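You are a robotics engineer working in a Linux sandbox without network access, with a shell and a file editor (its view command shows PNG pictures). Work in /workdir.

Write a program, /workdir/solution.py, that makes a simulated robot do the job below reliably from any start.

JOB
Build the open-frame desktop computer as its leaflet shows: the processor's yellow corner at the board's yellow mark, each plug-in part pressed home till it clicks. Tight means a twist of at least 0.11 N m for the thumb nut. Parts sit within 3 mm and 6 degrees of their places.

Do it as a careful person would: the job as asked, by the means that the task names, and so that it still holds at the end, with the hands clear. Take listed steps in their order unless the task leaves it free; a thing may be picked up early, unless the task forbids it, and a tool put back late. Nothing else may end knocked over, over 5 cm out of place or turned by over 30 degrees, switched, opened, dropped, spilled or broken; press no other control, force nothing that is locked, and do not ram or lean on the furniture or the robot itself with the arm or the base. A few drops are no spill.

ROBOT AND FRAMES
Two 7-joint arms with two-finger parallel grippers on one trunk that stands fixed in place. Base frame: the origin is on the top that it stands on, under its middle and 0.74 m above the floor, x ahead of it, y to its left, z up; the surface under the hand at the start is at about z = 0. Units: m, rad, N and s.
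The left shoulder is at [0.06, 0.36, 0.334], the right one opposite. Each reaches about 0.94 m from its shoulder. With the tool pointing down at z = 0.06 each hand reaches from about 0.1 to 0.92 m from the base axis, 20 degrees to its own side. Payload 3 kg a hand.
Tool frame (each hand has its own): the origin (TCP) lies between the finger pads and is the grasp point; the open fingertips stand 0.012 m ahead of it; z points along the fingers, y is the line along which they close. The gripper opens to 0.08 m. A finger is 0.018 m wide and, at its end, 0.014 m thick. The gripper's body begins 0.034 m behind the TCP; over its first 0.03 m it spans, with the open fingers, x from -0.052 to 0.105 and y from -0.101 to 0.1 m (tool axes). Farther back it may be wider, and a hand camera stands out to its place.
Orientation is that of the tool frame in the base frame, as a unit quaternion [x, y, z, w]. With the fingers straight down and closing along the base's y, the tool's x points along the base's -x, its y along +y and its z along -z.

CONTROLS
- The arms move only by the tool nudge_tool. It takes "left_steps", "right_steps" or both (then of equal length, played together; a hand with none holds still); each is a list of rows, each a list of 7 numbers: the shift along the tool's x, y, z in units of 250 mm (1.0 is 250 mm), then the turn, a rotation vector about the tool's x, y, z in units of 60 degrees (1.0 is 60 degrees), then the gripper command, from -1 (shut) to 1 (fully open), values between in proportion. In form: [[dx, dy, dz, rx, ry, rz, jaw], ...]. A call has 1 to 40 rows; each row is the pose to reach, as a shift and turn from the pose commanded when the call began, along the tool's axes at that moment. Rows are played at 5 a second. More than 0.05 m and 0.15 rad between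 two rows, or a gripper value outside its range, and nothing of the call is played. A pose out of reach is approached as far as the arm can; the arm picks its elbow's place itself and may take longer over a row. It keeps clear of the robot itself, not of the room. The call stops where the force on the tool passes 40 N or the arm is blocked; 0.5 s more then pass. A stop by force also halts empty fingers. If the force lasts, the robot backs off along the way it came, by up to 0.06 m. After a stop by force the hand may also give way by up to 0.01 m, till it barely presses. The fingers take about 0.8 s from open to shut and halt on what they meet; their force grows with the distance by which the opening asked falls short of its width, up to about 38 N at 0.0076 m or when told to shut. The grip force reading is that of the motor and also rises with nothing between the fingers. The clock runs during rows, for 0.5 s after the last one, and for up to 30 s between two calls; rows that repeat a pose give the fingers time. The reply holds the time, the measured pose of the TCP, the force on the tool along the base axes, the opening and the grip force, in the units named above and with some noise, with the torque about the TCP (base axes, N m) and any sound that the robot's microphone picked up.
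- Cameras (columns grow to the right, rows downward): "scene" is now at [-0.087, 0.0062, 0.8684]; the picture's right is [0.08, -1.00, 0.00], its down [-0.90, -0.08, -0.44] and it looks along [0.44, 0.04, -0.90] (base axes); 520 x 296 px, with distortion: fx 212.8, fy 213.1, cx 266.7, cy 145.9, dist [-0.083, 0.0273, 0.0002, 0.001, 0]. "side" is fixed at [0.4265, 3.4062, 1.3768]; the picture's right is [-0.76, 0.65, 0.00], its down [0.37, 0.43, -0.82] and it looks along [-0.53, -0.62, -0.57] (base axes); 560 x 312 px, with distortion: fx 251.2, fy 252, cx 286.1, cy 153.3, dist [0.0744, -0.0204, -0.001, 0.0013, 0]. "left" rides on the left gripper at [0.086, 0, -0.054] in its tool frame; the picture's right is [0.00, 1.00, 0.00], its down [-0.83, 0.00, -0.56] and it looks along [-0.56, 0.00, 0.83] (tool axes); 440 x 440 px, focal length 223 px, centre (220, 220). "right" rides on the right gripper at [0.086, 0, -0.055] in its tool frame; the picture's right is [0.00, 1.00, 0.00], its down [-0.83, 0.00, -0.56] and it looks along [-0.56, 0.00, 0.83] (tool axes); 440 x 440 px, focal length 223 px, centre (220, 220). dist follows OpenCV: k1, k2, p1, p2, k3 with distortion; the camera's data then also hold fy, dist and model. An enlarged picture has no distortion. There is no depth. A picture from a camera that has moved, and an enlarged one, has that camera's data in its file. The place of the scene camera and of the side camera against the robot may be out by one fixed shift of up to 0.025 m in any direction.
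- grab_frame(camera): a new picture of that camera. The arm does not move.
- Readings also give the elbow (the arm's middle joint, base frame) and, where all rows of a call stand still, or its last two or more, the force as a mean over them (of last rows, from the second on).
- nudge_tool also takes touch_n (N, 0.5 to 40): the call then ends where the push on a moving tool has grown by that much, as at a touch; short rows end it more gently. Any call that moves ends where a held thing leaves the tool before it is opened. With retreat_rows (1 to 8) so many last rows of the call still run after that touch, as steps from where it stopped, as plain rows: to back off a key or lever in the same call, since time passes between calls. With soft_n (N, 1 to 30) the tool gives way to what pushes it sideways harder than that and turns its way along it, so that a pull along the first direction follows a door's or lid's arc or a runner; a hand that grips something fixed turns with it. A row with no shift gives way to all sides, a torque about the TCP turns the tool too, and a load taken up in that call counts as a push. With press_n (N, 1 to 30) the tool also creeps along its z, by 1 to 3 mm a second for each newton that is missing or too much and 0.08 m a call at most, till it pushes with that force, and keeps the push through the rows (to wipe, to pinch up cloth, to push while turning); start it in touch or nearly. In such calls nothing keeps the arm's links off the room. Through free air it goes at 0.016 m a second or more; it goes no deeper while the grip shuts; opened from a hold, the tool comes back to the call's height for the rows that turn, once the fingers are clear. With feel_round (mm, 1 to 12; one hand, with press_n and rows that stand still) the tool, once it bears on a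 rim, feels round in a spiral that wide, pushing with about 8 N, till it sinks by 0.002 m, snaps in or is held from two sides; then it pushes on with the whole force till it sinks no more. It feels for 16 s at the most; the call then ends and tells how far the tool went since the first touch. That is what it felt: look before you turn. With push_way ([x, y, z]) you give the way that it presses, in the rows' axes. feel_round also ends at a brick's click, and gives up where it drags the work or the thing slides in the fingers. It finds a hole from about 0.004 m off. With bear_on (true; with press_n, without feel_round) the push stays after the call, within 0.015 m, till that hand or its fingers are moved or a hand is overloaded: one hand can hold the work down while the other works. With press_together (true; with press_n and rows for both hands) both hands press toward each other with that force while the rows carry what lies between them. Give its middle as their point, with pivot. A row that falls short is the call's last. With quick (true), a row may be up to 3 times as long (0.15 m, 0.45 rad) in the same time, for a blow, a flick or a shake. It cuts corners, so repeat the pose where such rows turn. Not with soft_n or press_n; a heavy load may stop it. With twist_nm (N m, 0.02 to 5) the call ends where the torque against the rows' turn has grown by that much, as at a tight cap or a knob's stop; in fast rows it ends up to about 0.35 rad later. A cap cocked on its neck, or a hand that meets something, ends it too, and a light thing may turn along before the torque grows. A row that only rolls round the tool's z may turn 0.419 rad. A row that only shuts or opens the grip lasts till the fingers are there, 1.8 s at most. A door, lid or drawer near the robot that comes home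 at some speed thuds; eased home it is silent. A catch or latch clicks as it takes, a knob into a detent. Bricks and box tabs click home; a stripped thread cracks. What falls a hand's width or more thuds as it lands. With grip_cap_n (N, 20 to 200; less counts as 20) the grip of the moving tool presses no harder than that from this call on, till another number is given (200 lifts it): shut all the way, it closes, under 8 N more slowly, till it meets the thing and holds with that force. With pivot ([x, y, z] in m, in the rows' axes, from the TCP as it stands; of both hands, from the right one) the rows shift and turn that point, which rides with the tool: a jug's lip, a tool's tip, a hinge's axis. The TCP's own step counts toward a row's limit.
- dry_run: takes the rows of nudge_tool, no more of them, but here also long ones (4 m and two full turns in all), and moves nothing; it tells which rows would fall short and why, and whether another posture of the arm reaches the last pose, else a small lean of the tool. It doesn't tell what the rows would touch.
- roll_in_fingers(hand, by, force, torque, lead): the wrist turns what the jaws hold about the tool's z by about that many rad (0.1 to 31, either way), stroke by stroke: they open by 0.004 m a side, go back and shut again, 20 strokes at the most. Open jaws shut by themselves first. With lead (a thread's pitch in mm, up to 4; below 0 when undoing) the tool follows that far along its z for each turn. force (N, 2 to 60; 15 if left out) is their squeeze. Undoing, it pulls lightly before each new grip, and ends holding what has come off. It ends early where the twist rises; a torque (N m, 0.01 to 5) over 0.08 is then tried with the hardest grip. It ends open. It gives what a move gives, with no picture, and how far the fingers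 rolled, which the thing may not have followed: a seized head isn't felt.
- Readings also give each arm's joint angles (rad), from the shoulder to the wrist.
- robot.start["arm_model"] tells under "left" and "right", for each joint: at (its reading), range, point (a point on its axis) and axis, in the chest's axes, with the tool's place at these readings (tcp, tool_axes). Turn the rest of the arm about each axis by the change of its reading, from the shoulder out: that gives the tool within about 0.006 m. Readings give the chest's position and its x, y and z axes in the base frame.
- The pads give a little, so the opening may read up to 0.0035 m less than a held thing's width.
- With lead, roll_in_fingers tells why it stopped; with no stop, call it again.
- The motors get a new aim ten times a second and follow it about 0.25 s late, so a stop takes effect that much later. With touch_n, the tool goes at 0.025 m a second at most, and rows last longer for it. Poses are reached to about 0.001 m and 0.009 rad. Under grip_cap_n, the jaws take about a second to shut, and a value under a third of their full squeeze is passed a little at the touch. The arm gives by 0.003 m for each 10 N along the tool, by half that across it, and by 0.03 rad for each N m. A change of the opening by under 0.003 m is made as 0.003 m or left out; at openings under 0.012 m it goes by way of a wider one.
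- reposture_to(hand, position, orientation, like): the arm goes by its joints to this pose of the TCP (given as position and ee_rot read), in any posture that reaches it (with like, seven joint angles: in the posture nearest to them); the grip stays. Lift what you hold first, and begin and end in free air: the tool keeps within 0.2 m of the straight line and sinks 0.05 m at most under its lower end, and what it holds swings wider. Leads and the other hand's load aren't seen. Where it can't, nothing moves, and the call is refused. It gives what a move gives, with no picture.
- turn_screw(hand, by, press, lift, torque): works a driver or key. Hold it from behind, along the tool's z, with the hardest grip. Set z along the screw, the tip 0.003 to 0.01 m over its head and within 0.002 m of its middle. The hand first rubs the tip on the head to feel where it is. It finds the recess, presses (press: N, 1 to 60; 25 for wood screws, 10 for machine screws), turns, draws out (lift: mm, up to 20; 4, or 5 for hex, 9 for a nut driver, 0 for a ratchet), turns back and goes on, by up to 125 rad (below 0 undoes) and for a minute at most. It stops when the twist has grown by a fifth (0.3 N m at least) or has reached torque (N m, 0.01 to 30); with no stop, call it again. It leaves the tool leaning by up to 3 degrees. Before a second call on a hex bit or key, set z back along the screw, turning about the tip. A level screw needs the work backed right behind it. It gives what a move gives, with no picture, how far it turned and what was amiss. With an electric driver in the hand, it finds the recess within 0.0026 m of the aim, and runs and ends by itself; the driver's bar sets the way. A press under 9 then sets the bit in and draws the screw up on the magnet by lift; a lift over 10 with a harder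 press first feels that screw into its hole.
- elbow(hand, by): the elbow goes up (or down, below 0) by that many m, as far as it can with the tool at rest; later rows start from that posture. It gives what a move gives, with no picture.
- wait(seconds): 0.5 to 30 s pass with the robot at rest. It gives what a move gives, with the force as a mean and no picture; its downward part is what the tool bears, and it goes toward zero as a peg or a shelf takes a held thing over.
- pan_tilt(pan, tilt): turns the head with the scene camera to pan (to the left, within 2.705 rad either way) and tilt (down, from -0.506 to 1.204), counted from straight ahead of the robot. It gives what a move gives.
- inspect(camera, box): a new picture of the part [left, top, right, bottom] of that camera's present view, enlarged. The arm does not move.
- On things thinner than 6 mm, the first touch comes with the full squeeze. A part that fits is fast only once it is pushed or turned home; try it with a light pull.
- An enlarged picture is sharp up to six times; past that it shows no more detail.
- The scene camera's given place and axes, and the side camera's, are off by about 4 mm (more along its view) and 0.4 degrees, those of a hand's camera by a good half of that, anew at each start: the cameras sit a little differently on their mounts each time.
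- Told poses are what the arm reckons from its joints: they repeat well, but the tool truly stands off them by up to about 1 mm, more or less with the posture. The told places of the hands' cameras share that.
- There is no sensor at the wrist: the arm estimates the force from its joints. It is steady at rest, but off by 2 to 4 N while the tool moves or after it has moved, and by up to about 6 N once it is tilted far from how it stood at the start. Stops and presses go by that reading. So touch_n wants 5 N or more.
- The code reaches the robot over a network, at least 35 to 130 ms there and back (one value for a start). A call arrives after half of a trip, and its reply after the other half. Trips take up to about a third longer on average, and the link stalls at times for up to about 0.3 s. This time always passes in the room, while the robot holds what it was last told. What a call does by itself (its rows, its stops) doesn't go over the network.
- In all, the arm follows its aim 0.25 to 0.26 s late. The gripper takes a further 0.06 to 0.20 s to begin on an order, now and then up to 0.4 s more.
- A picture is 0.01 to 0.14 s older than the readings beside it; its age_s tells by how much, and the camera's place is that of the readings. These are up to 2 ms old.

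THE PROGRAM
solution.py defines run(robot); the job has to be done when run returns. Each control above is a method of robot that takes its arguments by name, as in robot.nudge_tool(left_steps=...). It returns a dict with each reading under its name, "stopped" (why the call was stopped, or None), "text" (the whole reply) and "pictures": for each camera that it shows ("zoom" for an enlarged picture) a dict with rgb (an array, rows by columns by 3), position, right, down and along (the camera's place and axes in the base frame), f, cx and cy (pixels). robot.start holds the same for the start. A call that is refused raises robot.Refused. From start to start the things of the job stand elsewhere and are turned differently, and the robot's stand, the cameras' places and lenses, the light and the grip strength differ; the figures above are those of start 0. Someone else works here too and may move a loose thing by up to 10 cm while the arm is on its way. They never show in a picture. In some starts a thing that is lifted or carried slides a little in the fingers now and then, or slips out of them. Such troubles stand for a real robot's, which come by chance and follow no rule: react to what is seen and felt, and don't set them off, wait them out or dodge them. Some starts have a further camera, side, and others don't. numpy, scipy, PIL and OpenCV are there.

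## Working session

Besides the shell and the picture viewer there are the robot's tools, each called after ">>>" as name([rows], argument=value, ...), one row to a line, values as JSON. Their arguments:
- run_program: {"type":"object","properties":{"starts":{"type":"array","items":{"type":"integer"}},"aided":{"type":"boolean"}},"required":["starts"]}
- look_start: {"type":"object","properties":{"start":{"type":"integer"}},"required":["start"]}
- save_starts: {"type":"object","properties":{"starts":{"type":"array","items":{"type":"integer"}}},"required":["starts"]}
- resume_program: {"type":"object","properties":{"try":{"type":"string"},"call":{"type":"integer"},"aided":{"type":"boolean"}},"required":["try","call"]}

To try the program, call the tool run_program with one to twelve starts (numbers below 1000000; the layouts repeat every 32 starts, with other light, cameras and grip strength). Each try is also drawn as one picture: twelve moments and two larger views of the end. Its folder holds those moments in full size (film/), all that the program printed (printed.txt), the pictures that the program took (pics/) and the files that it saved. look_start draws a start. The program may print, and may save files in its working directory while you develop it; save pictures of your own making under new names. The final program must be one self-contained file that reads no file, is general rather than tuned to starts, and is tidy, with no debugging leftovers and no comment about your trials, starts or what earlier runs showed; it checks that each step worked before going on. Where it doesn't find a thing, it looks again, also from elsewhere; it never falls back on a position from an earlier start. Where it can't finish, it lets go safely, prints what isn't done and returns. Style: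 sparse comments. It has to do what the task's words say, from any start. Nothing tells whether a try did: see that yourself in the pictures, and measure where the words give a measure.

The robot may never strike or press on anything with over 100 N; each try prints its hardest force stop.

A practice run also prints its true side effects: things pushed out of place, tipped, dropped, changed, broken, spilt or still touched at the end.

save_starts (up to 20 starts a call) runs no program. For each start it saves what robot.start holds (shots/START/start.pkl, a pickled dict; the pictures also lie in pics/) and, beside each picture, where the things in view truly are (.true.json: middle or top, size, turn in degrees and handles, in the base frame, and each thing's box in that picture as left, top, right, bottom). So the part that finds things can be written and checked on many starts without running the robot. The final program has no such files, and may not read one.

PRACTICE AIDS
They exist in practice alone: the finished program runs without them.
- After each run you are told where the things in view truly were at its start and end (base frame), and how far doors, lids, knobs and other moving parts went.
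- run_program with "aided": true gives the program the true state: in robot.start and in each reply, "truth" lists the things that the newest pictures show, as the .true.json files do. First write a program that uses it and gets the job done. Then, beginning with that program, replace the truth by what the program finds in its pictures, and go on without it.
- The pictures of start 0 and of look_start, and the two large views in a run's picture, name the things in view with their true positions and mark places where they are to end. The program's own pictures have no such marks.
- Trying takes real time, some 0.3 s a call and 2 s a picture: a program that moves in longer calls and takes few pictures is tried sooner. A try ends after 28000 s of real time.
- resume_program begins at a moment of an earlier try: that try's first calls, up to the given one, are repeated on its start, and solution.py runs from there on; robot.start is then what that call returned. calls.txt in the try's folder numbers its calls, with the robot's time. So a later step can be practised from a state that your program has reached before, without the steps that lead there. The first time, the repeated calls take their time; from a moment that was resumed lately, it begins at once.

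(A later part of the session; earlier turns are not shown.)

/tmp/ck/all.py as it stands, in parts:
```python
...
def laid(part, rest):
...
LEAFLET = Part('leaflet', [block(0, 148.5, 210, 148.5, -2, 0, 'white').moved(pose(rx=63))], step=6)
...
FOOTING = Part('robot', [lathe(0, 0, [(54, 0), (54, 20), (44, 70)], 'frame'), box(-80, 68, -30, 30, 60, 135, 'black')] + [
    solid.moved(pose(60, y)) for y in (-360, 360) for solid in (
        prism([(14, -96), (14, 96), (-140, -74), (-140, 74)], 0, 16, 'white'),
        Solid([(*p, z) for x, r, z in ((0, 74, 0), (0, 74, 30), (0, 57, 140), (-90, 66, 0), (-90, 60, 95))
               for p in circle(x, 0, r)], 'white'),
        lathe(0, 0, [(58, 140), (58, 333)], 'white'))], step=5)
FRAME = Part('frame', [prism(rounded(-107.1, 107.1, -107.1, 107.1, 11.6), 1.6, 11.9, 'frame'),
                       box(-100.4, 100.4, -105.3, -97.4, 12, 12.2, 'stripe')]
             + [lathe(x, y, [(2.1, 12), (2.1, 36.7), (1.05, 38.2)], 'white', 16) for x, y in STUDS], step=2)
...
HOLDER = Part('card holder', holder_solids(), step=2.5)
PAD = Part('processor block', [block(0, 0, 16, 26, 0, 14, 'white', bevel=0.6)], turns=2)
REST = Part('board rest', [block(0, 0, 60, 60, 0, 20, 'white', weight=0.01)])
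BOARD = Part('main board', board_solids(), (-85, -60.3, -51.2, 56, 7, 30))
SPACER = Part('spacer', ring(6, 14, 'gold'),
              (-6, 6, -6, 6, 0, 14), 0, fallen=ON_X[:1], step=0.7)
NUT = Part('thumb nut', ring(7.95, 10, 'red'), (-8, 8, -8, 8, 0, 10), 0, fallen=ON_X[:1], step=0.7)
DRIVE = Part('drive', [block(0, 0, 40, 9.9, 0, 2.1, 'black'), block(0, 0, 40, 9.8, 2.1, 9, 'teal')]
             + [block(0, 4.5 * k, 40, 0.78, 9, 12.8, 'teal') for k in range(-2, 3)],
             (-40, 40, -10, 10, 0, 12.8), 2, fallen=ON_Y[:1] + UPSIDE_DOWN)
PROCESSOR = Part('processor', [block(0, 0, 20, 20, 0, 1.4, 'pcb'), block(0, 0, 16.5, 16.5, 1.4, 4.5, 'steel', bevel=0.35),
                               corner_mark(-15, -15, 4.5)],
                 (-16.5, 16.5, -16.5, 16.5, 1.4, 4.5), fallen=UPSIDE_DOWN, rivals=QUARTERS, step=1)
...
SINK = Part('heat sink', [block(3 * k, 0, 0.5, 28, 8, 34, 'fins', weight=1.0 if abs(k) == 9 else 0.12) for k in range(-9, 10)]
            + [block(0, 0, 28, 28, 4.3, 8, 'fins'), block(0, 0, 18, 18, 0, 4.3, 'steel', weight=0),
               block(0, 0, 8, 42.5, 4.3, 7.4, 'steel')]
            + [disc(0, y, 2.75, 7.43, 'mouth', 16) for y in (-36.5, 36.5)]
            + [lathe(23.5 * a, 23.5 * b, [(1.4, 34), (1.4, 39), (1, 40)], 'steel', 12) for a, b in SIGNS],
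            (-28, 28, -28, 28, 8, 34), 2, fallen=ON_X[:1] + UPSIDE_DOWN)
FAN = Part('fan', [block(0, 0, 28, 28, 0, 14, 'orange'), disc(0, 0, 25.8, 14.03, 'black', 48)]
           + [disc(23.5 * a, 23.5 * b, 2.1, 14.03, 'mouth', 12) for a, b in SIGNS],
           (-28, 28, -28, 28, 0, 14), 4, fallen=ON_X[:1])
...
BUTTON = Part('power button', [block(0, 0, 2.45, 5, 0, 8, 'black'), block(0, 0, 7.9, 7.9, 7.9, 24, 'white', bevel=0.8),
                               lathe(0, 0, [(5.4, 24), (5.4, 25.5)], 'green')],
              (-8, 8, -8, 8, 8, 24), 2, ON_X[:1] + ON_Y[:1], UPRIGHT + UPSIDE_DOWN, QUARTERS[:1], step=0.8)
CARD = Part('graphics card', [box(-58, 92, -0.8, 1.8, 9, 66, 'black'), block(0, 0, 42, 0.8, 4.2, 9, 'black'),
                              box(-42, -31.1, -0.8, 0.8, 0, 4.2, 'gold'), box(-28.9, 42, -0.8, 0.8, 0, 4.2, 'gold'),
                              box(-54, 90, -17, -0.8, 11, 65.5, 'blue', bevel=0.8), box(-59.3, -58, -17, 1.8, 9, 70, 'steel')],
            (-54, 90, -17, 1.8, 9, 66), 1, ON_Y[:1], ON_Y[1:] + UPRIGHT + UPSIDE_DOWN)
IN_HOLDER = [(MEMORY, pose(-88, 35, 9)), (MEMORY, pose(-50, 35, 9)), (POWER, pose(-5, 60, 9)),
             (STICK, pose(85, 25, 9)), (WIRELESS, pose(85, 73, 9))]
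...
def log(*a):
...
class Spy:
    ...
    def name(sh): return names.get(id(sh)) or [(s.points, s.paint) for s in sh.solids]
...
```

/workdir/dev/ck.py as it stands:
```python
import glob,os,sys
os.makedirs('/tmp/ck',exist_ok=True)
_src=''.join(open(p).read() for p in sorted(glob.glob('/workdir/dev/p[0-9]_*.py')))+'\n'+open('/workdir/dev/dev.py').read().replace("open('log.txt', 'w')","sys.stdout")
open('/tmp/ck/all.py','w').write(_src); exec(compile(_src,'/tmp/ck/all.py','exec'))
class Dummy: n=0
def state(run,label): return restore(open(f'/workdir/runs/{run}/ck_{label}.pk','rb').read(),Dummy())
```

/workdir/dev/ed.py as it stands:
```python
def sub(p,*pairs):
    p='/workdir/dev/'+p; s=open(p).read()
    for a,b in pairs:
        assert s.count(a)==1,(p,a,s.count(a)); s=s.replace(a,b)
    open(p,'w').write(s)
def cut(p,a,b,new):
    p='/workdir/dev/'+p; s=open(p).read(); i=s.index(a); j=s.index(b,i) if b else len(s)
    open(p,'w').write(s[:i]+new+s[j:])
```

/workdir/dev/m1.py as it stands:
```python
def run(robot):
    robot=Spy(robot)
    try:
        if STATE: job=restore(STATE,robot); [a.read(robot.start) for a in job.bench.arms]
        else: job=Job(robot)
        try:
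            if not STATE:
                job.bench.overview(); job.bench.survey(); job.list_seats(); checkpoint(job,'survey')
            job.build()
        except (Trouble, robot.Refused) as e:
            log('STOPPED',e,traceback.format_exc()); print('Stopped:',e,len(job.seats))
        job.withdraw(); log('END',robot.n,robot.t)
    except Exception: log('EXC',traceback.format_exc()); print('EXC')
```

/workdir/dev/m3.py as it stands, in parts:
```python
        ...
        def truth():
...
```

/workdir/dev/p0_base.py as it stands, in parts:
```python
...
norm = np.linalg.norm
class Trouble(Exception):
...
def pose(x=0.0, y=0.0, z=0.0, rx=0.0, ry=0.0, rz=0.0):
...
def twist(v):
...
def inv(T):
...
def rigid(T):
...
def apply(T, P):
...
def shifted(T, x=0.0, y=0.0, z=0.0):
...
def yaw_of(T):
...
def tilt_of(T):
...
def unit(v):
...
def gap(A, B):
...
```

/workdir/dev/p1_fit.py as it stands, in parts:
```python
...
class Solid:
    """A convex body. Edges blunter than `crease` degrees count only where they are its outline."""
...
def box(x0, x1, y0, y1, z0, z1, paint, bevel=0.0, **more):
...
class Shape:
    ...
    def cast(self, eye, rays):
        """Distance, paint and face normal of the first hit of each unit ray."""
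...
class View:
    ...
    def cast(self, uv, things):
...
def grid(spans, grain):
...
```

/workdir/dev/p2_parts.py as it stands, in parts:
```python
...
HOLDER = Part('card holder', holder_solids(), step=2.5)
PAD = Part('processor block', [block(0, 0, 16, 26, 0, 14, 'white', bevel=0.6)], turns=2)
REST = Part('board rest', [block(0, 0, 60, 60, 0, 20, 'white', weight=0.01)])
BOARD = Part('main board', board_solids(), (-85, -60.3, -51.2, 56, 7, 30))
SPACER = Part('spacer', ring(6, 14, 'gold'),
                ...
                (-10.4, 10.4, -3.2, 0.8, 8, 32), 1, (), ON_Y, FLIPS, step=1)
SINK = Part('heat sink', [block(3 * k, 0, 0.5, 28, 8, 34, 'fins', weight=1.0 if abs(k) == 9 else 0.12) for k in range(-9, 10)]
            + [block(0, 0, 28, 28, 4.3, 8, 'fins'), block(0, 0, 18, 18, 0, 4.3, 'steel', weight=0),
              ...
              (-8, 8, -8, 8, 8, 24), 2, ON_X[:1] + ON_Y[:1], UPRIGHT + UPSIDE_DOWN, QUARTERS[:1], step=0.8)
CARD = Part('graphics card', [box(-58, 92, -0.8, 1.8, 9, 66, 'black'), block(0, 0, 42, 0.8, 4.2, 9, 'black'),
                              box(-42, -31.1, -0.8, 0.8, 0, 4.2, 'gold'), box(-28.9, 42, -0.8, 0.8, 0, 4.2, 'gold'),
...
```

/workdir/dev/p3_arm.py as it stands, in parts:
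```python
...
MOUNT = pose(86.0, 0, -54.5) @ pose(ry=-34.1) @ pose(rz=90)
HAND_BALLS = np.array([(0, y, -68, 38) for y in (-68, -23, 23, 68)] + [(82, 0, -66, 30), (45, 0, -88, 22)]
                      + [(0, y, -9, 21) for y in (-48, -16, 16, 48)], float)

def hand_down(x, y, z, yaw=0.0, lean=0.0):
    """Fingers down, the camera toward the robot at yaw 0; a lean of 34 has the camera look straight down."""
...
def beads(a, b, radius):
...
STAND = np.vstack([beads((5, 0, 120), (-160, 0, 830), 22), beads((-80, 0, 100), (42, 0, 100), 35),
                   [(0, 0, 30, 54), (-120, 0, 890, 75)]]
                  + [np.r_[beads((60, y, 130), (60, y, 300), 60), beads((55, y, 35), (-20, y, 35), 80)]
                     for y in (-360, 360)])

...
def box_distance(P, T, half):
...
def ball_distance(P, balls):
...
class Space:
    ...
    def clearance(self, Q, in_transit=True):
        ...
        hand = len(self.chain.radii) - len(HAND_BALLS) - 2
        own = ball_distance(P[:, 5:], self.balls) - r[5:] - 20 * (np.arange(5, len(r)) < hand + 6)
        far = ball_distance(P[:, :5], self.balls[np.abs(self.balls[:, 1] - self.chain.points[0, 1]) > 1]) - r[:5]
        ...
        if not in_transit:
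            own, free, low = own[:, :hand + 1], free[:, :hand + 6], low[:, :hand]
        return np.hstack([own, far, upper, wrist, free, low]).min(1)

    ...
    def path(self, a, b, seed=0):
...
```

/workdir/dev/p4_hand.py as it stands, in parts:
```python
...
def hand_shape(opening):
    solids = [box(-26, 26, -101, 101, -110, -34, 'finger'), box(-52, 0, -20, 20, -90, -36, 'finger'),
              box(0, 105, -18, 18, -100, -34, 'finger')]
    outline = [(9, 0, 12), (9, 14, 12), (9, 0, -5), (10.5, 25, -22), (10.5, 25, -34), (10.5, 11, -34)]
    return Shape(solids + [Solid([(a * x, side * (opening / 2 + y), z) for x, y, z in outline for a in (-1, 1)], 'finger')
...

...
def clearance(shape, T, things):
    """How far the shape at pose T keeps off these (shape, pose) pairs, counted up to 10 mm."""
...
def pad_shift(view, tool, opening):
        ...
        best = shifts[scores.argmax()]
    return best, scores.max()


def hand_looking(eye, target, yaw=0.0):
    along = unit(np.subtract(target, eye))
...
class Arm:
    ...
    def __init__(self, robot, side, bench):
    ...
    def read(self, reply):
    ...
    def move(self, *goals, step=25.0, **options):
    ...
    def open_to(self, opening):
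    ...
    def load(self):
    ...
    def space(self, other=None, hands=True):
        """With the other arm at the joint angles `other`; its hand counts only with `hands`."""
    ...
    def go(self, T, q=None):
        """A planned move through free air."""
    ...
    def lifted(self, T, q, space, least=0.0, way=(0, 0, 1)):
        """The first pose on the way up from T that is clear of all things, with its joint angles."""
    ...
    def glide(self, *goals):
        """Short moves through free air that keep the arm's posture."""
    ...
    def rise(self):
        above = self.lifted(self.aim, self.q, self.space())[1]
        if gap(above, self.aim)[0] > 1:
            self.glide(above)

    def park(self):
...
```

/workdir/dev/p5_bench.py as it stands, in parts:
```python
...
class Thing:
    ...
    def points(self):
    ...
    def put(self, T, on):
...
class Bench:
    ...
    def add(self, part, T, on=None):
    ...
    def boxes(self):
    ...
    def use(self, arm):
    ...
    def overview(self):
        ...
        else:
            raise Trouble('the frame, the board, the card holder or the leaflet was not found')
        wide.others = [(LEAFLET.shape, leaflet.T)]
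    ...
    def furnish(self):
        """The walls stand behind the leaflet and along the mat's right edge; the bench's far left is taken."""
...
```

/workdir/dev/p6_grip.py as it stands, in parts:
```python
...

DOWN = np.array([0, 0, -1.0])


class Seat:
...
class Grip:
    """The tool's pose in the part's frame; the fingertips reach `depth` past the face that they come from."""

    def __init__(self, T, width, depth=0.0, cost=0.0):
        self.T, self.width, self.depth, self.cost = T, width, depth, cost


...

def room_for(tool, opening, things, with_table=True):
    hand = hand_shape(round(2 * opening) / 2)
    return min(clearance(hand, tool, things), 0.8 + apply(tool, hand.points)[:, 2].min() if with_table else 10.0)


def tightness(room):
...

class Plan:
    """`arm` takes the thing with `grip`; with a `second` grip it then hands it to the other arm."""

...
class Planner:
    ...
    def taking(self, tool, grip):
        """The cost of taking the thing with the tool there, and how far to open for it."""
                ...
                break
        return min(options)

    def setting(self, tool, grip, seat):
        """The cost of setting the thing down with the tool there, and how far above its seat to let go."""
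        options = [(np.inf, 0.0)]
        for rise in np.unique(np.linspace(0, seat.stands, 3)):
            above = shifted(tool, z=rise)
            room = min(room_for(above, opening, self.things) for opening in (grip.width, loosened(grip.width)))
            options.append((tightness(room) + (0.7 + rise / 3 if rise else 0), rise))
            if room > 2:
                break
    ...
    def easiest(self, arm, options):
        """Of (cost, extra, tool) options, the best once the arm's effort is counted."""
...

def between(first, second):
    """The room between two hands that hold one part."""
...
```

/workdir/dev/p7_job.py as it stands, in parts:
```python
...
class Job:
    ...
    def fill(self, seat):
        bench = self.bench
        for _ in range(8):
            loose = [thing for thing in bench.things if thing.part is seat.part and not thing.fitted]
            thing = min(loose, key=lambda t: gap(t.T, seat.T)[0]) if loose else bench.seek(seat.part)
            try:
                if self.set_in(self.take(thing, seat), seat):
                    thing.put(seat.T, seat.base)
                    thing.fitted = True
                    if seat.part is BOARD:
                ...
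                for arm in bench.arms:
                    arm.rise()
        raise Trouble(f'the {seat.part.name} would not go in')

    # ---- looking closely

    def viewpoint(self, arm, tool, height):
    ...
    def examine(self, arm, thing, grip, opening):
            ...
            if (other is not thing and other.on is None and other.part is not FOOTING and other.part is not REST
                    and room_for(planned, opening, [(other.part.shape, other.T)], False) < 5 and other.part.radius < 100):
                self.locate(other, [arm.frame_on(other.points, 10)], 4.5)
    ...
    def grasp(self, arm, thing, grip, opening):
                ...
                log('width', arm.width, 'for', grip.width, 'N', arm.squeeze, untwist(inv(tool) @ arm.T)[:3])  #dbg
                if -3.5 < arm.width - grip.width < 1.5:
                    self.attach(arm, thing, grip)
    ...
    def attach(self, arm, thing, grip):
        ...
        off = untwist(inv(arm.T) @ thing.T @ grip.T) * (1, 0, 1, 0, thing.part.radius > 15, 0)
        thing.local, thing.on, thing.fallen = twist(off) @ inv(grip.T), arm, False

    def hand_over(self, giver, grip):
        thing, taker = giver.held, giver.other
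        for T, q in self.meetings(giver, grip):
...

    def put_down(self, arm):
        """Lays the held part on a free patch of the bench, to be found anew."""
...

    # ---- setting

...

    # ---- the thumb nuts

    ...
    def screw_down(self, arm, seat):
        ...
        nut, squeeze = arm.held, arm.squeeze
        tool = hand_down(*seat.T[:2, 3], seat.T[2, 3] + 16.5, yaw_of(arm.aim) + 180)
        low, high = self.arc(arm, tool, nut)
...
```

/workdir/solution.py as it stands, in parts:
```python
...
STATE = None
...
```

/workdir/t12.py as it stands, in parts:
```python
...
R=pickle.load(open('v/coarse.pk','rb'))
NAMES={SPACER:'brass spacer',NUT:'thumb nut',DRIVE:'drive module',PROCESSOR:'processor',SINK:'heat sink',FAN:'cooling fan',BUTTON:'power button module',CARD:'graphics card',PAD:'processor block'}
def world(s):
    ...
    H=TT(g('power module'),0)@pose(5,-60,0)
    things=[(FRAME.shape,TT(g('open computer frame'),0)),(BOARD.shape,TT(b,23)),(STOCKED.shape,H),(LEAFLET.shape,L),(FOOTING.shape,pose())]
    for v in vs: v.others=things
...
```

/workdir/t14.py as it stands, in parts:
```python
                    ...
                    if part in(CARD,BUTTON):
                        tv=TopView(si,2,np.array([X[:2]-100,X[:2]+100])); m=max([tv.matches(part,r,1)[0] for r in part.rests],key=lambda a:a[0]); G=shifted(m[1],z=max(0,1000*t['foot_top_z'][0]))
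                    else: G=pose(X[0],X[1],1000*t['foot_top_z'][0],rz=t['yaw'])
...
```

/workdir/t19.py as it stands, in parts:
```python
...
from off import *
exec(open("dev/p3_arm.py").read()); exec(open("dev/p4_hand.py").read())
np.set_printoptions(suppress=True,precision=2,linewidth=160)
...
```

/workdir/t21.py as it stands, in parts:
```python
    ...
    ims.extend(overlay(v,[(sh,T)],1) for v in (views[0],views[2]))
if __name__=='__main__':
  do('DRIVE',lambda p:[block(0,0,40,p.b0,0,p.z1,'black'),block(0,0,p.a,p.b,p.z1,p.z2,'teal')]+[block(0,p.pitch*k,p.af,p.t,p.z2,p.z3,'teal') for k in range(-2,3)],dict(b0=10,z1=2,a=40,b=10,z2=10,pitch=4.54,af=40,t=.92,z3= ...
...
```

View /workdir/v/a.png

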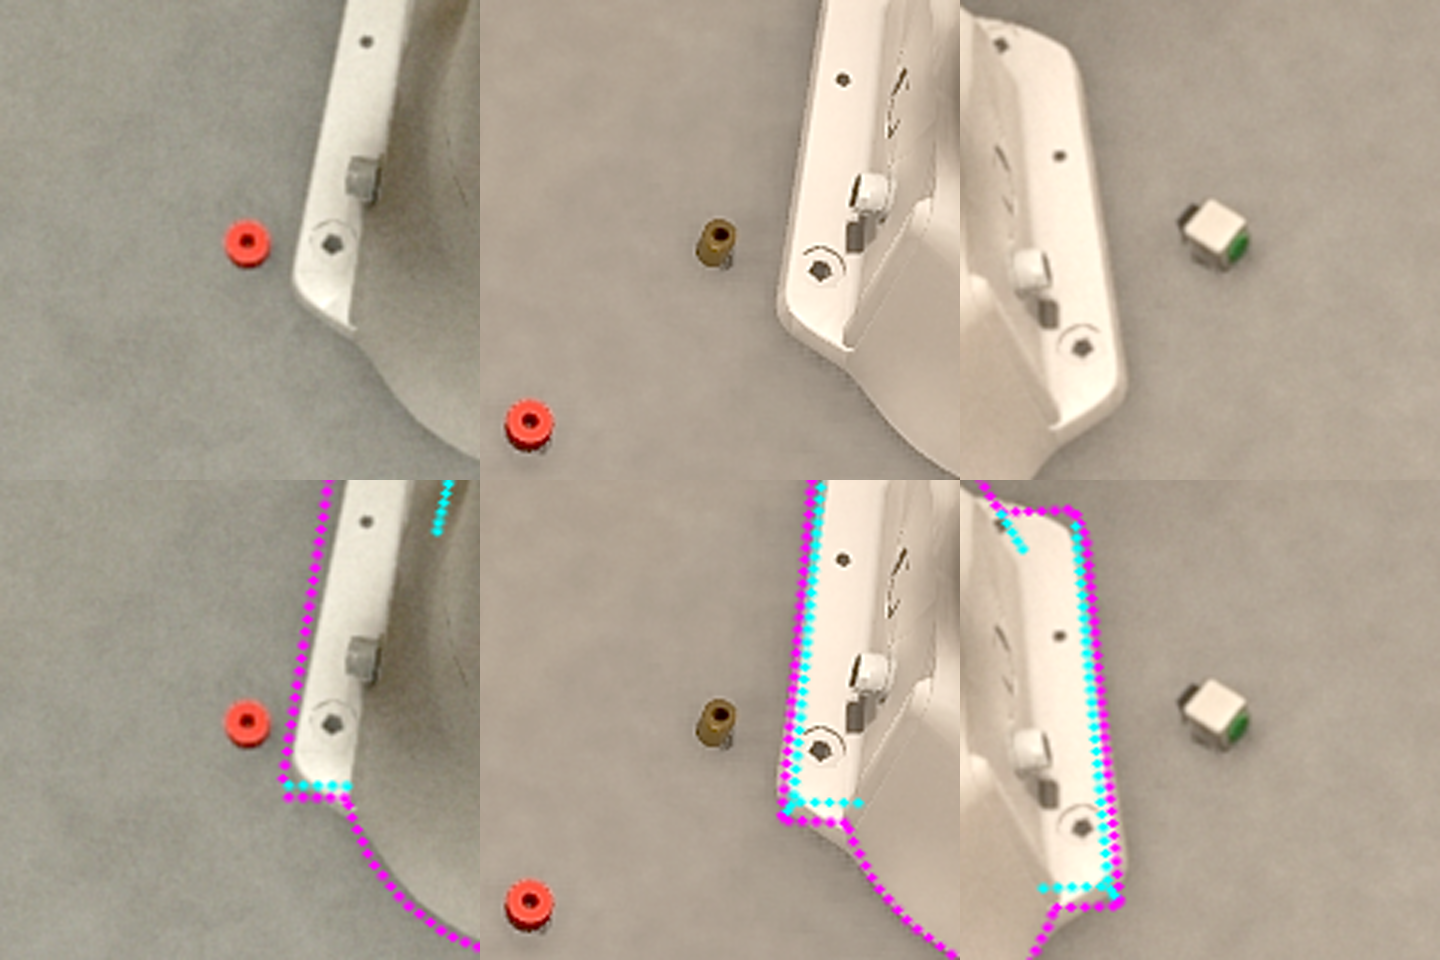

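```bash
cd /workdir
cat > /tmp/e.py <<'E'
import sys; sys.path.insert(0,'/workdir/dev')
from ed import *
sub('p3_arm.py',("""HAND_BALLS = np.array([(0, y, -68, 38) for y in (-68, -23, 23, 68)] + [(82, 0, -66, 30), (45, 0, -88, 22)]
""","""SHOULDERS = np.array([(60.0, 360.0), (60.0, -360.0)])
HAND_BALLS = np.array([(0, y, -68, 38) for y in (-68, -23, 23, 68)] + [(82, 0, -66, 33), (45, 0, -88, 22), (-38, 0, -63, 26)]
"""),
("""[np.r_[beads((60, y, 130), (60, y, 300), 60), beads((55, y, 35), (-20, y, 35), 80)]
                     for y in (-360, 360)])""","""[np.r_[beads((x, y, 110), (x, y, 260), 78), beads((x - 5, y, 35), (x - 80, y, 35), 80)]
                     for x, y in SHOULDERS])"""),
("20 * (np.arange(5, len(r)) < hand + 6)","20 * (np.arange(5, len(r)) < hand + 7)"),
("own[:, :hand + 1], free[:, :hand + 6], low[:, :hand]","own[:, :hand - 5], free[:, :hand + 7], low[:, :hand]"))
sub('p4_hand.py',("""    solids = [box(-26, 26, -101, 101, -110, -34, 'finger'), box(-52, 0, -20, 20, -90, -36, 'finger'),
              box(0, 105, -18, 18, -100, -34, 'finger')]
""","""    camera, stalk = [(93, -49), (71, -62), (85, -85), (108, -70)], [(20, -88), (25, -102), (75, -66), (82, -80)]
    solids = [box(-21, 21, -101, 101, -125, -34, 'finger'), box(-52, -20, -17, 17, -82, -45, 'finger')]
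    solids += [Solid([(x, y, z) for x, z in side for y in (-16, 16)], 'finger') for side in (camera, stalk)]
"""),
("""        above = self.lifted(self.aim, self.q, self.space())[1]
        if gap(above, self.aim)[0] > 1:
            self.glide(above)
""","""        outward = unit(min(self.aim[:2, 3] - SHOULDERS, key=norm))
        for way in (0, 0, 1), (*(0.7 * outward), 0.7):
            free, above, _ = self.lifted(self.aim, self.q, self.space(), 0, way)
            if gap(above, self.aim)[0] > 1:
                self.glide(above)
            if free > 0:
                break
"""))
sub('p6_grip.py',("""def room_for(tool, opening, things, with_table=True):
    hand = hand_shape(round(2 * opening) / 2)
    return min(clearance(hand, tool, things), 0.8 + apply(tool, hand.points)[:, 2].min() if with_table else 10.0)
""","""def room_for(tool, opening, things):
    \"\"\"How far the hand keeps off the things, the bench and the zone that the robot guards round its arms' feet.\"\"\"
    hand = hand_shape(round(2 * opening) / 2)
    palm = apply(tool, hand.samples[hand.samples[:, 2] < -33, :3])
    room = min(norm(palm[:, None, :2] - SHOULDERS, axis=2).min() - 103, 0.8 + apply(tool, hand.points)[:, 2].min())
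    return room if room < 0 else min(room, clearance(hand, tool, things))


def hidden(tool, things):
    \"\"\"Does anything stand between the hand's camera and its fingertips?\"\"\"
    eye = (tool @ MOUNT)[:3, 3]
    sight = apply(tool, (0, 0, 8)) - eye
    return any(shape.cast(apply(inv(T), eye), unit(sight)[None] @ T[:3, :3])[0][0] < norm(sight) - 3 for shape, T in things)
"""),
("""    def __init__(self, T, width, depth=0.0, cost=0.0):
        self.T, self.width, self.depth, self.cost = T, width, depth, cost
""","""    def __init__(self, T, width, depth=0.0, cost=0.0, rough=False):
        self.T, self.width, self.depth, self.cost, self.rough = T, width, depth, cost, rough
"""),
("""        return min(options)

    def setting(""","""        cost, opening = min(options)
        return cost + (np.isfinite(cost) and hidden(tool, self.things)), opening

    def setting("""),
("""        options = [(np.inf, 0.0)]
        for rise in""","""        options = [(np.inf, 0.0)]
        if seat.part is NUT:
            upright = screwing(tool, seat)
            room = min(room_for(upright @ pose(rz=angle), NUT_OPENING, self.things) for angle in (-14, 14))
            return tightness(min(room, room_for(tool, 20, self.things))) + 4 * hidden(upright, self.things), 0.0
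        for rise in"""),
("""class Plan:
""","""def screwing(tool, seat):
    return hand_down(*seat.T[:2, 3], seat.T[2, 3] + 16.5, yaw_of(tool) + 180)


class Plan:
"""),
("DOWN = np.array([0, 0, -1.0])\n","DOWN = np.array([0, 0, -1.0])\nNUT_OPENING = 19.5\n"),
("""def between(first, second):""",'''    def rough(self):
        """Any pinch by which the thing can be carried to a roomier place; it may be far off the hand's middle."""
        thing, options = self.thing, []
        bottom, top = thing.points[:, 2].min(), thing.points[:, 2].max()
        middle = apply(thing.T, thing.part.body.mean(1))
        for yaw, lean, aside in itertools.product(range(0, 360, 10), (0, -30, 30, 45, 52, 55, 57), (0, -1, 1)):
            tool = hand_down(0, 0, 0, yaw, lean)
            corner = apply(tool, (np.clip(-lean / 4, -7, 9), 0, 12))
            sunk = apply(tool, hand_shape(80).points)[:, 2].min()
            tool = shifted(tool, *(middle - corner)[:2], max(top - 14 - corner[2], bottom + 0.6 - sunk))
            across = apply(inv(tool), thing.points)[:, 1]
            width, depth = np.ptp(across), top - tool[2, 3] - corner[2]
            if width > 70 or depth < 3 or thing.part is BUTTON and abs(tool[:3, 1] @ thing.T[:3, 2]) > 0.8:
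                continue
            tool = tool @ pose(y=across.min() + width / 2 + aside * (36 - width / 2))
            skew = 1 - np.abs(tool[:3, 1] @ thing.T[:3, :3]).max() if thing.part.turns else 0
            grip = Grip(inv(thing.T) @ tool, width, depth + 6, rough=True)
            cost, opening = (tightness(room_for(tool, 80, self.things)) + 2, 80) if aside else self.taking(tool, grip)
            options.append((cost + 16 / depth + 8 * skew + abs(lean) / 30, (grip, opening), tool))
        (cost, extra, tool), arm = min(((self.easiest(arm, options), arm) for arm in self.bench.arms), key=lambda pair: pair[0][0])
        return Plan() if tool is None else Plan(cost, arm, *extra, tool)


def between(first, second):'''),
("""plan.tool, second)
        return best


    def rough""","""plan.tool, second)
        return best

    def rough""") if 0 else ("        return best\n\n\n    def rough","        return best\n\n    def rough"))
sub('p7_job.py',("""        for _ in range(8):
            planner = Planner(self.bench, thing)
            plan = planner.direct(seat)
            if plan.cost > 16:
                plan = min(plan, planner.relayed(seat), key=lambda option: option.cost)
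            if plan.arm is None:
""","""        for attempt in range(9):
            planner = Planner(self.bench, thing)
            plan = planner.direct(seat)
            if plan.cost > 16:
                plan = min(plan, planner.relayed(seat), key=lambda option: option.cost)
            if plan.cost > 22 or attempt > 3:
                rough = planner.rough()
                plan = rough if rough.cost < plan.cost + 4 * attempt - 10 else plan
            if plan.arm is None:
"""),
("""                arm.rise()
                self.regard(arm)
                return arm if""","""                arm.rise()
                if grip.rough:
                    self.put_down(arm, plan.tool)
                self.regard(arm)
                return arm if"""),
("room_for(planned, opening, [(other.part.shape, other.T)], False) < 5","clearance(hand_shape(round(opening)), planned, [(other.part.shape, other.T)]) < 5"),
("if -3.5 < arm.width - grip.width < 1.5:","if (-0.6 * grip.width if grip.rough else -3.5) < arm.width - grip.width < 1.5:"),
("""        thing.local, thing.on, thing.fallen = twist(off) @ inv(grip.T), arm, False
""","""        thing.local, thing.on, thing.fallen = twist(off) @ inv(grip.T), arm, False
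        if grip.rough:
            thing.local = shifted(thing.local, y=-apply(thing.local, thing.part.body.mean(1))[1])
"""))
cut('p7_job.py','    def put_down(self, arm):','    # ---- setting','''    def put_down(self, arm, attitude=None):
        """Lays the held part on a free patch of the bench, to be found anew; the hand leans as in `attitude`."""
        thing, bench = arm.held, self.bench
        log('PUT DOWN', thing.part.name)  #dbg
        if attitude is None:
            attitude = arm.aim if arm.aim[2, 2] < -0.95 else hand_down(0, 0, 0)
        bench.use(arm)
        spots = np.r_[300.0, 0, 10] + grid((260, 500, 0), 20)
        spots = spots[ball_distance(spots, STAND) > 90]
        free = np.min([box_distance(spots, *b) for b in bench.boxes() + bench.room], 0) - thing.part.radius
        liking = np.minimum(free, 70) - norm(spots[:, :2] - arm.T[:2, 3], axis=1) / 15
        planner = Planner(bench, thing)
        for spot in spots[np.argsort(-liking)[:90:3]]:
            tools = [pose(rz=turn) @ attitude for turn in range(0, 360, 30)]
            for tool in tools:
                tool[:3, 3] = spot - (0, 0, 10) - tool[:3, :3] @ apply(thing.local, thing.part.shape.middle)
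                tool[2, 3] -= apply(tool @ thing.local, thing.part.shape.points)[:, 2].min()
            options = [(tightness(room_for(shifted(tool, z=8), 80, planner.things) - 5), None, tool) for tool in tools]
            tool = planner.easiest(arm, options)[2]
            if tool is not None and arm.go(shifted(tool, z=70)):
                arm.move(shifted(tool, z=20), step=8, touch_n=10)
                arm.move(shifted(tool, z=-12), step=3, touch_n=6)
                arm.open_to(80)
                thing.put(thing.T, None)
                arm.move(shifted(arm.aim, z=50), step=10)
                raise Lost
        raise Trouble(f'no place to lay the {thing.part.name} down')

''')
s=open('/workdir/dev/p7_job.py').read().replace('19.5','NUT_OPENING').replace("hand_down(*seat.T[:2, 3], seat.T[2, 3] + 16.5, yaw_of(arm.aim) + 180)","screwing(arm.aim, seat)"); open('/workdir/dev/p7_job.py','w').write(s)
E
python3 /tmp/e.py; cat > t23.py <<'E'
"""offline: plans for every part in all 16 layouts, from the truth"""
import sys,time; sys.path.insert(0,'/workdir/dev')
exec(open('/workdir/dev/ck.py').read())
import json,multiprocessing
def world(s):
    job=state('030_start3','survey'); b=job.bench; b.things=[]; b.add(FOOTING,pose())
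    seen={}
    for l in json.load(open(glob.glob(f'/workdir/runs/00[89]_start{s}/truth.json')[0])):
        for t in l or []: seen[t['name'],tuple(np.round(t['centre'],2))]=t
    N={'open computer frame':FRAME,'main board':BOARD,'brass spacer':SPACER,'thumb nut':NUT,'processor':PROCESSOR,'graphics card':CARD,'power button module':BUTTON,'drive module':DRIVE,'heat sink':SINK,'cooling fan':FAN,'processor block':PAD,'card holder':HOLDER,'computer leaflet':LEAFLET}
    ly=0; lx=590
    for t in seen.values():
        p=N.get(t['name']); c=1000*np.array(t['centre'])
        if p is None: continue
        if p is LEAFLET: lx,ly=c[0]-47,c[1]; continue
        if any(x.part is p and norm(x.middle[:2]-c[:2])<12 for x in b.things): continue
        T=pose(*c[:2],max(0,1000*t['foot_top_z'][0])*(p in(BOARD,BUTTON,PROCESSOR)),rz=t['yaw'])@laid(p,pose(rx=90) if p in(CARD,BUTTON) else pose())
        th=b.add(p,T)
        if p is FRAME: T[2,3]=0; b.frame=th
        if p is BOARD: b.board=th; b.add(REST,shifted(T,z=-T[2,3]))
        if p is HOLDER: b.holder=th; [b.add(q,X,th) for q,X in IN_HOLDER]
    b.leaflet=b.add(LEAFLET,pose(lx,ly,0,rz=-90)); b.mat=pose(0,ly); b.furnish(); job.list_seats()
    return job
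def test(s):
    job=world(s); b=job.bench; out=[]; t0=time.time()
    for seat in job.seats:
        loose=[t for t in b.things if t.part is seat.part and not t.fitted]
        if not loose: out.append('?'+seat.part.name[:4]); continue
        th=min(loose,key=lambda t:gap(t.T,seat.T)[0]); pl=Planner(b,th); p=pl.direct(seat); k=''
        if p.cost>16: p=min(p,pl.relayed(seat),key=lambda o:o.cost); k='h'*(p.second is not None)
        txt='%s%.0f%s'%(seat.part.name.split()[-1][:2],p.cost,k)
        if p.cost>14:
            r=pl.rough(); txt+='[(%d,%d) rough %.0f %s]'%(*th.middle[:2],r.cost,r.arm and (r.arm.side[0],round(tilt_of(r.tool)),r.opening,round(r.grip.depth-6)))
        out.append(txt); th.put(seat.T,seat.base); th.fitted=True
        if seat.part is BOARD: th.put(th.T,None)
    return '%d %s  %.0fs'%(s,' '.join(out),time.time()-t0)
if __name__=='__main__':
    with multiprocessing.Pool(os.cpu_count()) as P:
        for l in P.imap(test,[int(a) for a in sys.argv[1:]] or range(16)): print(l,flush=True)
E
nproc; OMP_NUM_THREADS=1 OPENBLAS_NUM_THREADS=1 python3 t23.py
```

```text
2
0 sp3 sp3 sp3 sp3 bo2 nuinf[(331,220) rough 3 ('l', 180, np.float64(31.861268399131177), 9)] nu5 nu4 nu4 dr7 pr10 st2 ca2 si2 fa3 mo4 moinf[(396,-130) rough 2 ('r', 180, np.float64(22.500000000000014), 14)] bu8h mo3 ca6h  80s
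1 sp3 sp3 sp3 sp5 bo2 nuinf[(180,9) rough 3 ('r', 180, np.float64(31.865956879493798), 9)] nu5 nu4 nu4 dr7 pr10 ?boot ?wire si2 fa3 ?memo ?memo bu8h ?powe cainf[(452,-553) rough inf None]  61s
2 sp3 sp3 spinf[(160,286) rough 4 ('l', 128, np.float64(27.97761758106236), 12)] sp3 bo2 nuinf[(412,-150) rough 3 ('r', 180, np.float64(31.890314149603626), 9)] nu5 nu4 nu4 dr7 pr9 ?boot ?wire si2 ?fan ?memo ?memo bu11h ?powe ca6h  49s
3 spinf[(170,395) rough 6 ('l', 135, 80, 12)] sp3 sp5 sp3 bo2 nuinf[(58,117) rough 3 ('l', 180, np.float64(31.83329834843714), 9)] nu5 nuinf[(48,250) rough inf None] nu4 dr7 pr9 st2 ca2 si2 fa3 mo4 moinf[(342,-220) rough 2 ('l', 180, np.float64(26.741247844151502), 14)] bu9h mo3 ca7h  107s
4 sp5 sp3 sp3 sp3 bo2 nuinf[(174,6) rough 3 ('r', 180, np.float64(31.861268399131205), 9)] nu5 nu4 nu4 dr7 pr9 st2 ca2 si2 fa3 mo4 moinf[(363,-259) rough 2 ('r', 180, np.float64(24.496918043849575), 14)] bu15h[(232,-382) rough 4 ('l', 150, np.float64(35.014504209353845), 14)] mo3 ca6h  83s
5 sp3 sp3 sp3 sp3 bo2 nuinf[(483,209) rough 3 ('l', 180, np.float64(31.856277943081807), 9)] nu5 nu6 nu4 dr8 pr12 ?boot ?wire ?heat ?fan ?memo ?memo bu8h ?powe ca7h  51s
6 sp3 sp3 sp3 sp3 bo2 nuinf[(208,75) rough 3 ('r', 180, np.float64(31.8925840943037), 9)] nu5 nu4 nu4 dr7 pr11 ?boot ?wire ?heat ?fan ?memo ?memo bu12h ?powe ca6h  63s
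7 sp3 sp3 sp3 sp5 bo2 nuinf[(153,-1) rough 3 ('r', 180, np.float64(31.86126839913119), 9)] nu5 nu4 nu4 dr7 pr9 ?boot ?wire si2 fa3 ?memo ?memo bu8h ?powe cainf[(394,-575) rough inf None]  56s
8 sp3 sp3 spinf[(49,230) rough 4 ('r', 150, np.float64(27.990748434888687), 13)] sp3 bo2 nuinf[(482,13) rough 3 ('r', 180, np.float64(31.9), 9)] nu5 nu4 nu4 dr7 pr9 ?boot ?wire si2 fa3 ?memo ?memo bu8h ?powe ca6h  63s
9 sp3 sp3 sp3 sp3 bo2 nuinf[(258,88) rough 3 ('r', 180, np.float64(31.874427561861864), 9)] nu5 nu4 nu4 dr7 pr9 ?boot ?wire si3 fa3 ?memo ?memo bu16h[(244,-332) rough 2 ('r', 180, np.float64(33.229108664199714), 14)] ?powe ca6h  56s
10 sp3 sp3 sp3 sp3 bo2 nuinf[(470,286) rough 3 ('l', 180, np.float64(31.899848643459677), 9)] nu5 nu4 nu4 ?driv pr10 ?boot ?wire ?heat ?fan ?memo ?memo ?powe ?powe ca7h  23s
11 sp3 sp3 sp3 sp3 bo2 nuinf[(527,101) rough 3 ('l', 180, np.float64(31.878209602597735), 9)] nu5 nu4 nu4 dr7 pr10 st2 ca2 si2 fa3 mo4 moinf[(396,-280) rough 2 ('r', 180, np.float64(22.5), 14)] bu8h mo3 ca6h  82s
12 spinf[(39,244) rough 6 ('l', 123, np.float64(27.988578658982306), 7)] sp3 sp3 spinf[(201,340) rough inf None] bo2 nuinf[(109,177) rough 3 ('r', 180, np.float64(31.884866723151532), 9)] nu5 nu4 nu4 dr7 pr10 st2 ca2 si2 fa3 mo4 moinf[(290,-224) rough 2 ('l', 180, np.float64(22.5), 14)] buinf[(5,-236) rough 4 ('r', 135, np.float64(32.77298086339505), 14)] mo3 ca9h  100s
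13 sp3 sp3 sp3 sp3 bo2 nuinf[(401,262) rough 3 ('l', 180, np.float64(31.850985606356744), 9)] nu5 nu4 nu4 dr7 pr9 ?boot ?wire ?heat ?fan ?memo ?memo buinf[(211,-329) rough 3 ('r', 135, np.float64(33.664245450037754), 14)] ?powe cainf[(140,-193) rough inf None]  38s
14 sp3 sp3 sp3 sp3 bo2 nuinf[(324,199) rough 3 ('l', 180, np.float64(31.833298348437154), 9)] nu5 nu4 nu4 dr7 pr10 ?boot ?wire si2 fa3 ?memo ?memo bu8h ?powe cainf[(242,-260) rough inf None]  47s
15 sp3 sp3 sp3 sp4 bo2 nuinf[(455,86) rough 3 ('l', 180, np.float64(31.850985606356744), 9)] nu5 nu4 nu4 dr7 pr11 ?boot ?wire si2 fa3 ?memo ?memo bu8h ?powe cainf[(154,-216) rough inf None]  48s
```

```bash
cd /workdir && ls && wc -l dev/p*.py && cat mk.py
```

```text
dev
lg.py
mk.py
mont.py
pics
runs
sh.py
shots
solution.py
start0
t1.py
t10.py
t11.py
t12.py
t13.py
t14.py
t15.py
t16.py
t17.py
t18.py
t19.py
t2.py
t20.py
t21.py
t22.py
t23.py
t3.py
t4.py
t5.py
t6.py
t7.py
t8.py
t9.py
tr.py
v
    87 dev/p0_base.py
   312 dev/p1_fit.py
   162 dev/p2_find.py
   133 dev/p2_parts.py
   181 dev/p3_arm.py
   252 dev/p4_hand.py
   213 dev/p5_bench.py
   228 dev/p6_grip.py
   543 dev/p7_job.py
  2111 total
"""mk.py final | mk.py dev [main.py] [TRY LABEL]"""
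import sys,glob,base64,pickle,re
parts=sorted(glob.glob('dev/p[0-9]_*.py'))
src=''.join(open(p).read() for p in parts)
if sys.argv[1]=='final':
    src=''.join(l for l in src.splitlines(True) if not l.rstrip().endswith('#dbg'))
    src=src.rstrip()+'\n'
else:
    src+='\n'+open('dev/dev.py').read()+'\nSTATE = None\n'
    if len(sys.argv)>4:
        d=open(f'runs/{sys.argv[3]}/ck_{sys.argv[4]}.pk','rb').read()
        src+='STATE = base64.b64decode(%r)\n'%base64.b64encode(d).decode(); print('try',sys.argv[3],'call',pickle.loads(d)[0])
    src+=open('dev/'+sys.argv[2]).read()
open('solution.py','w').write(src); compile(src,'solution.py','exec')
```

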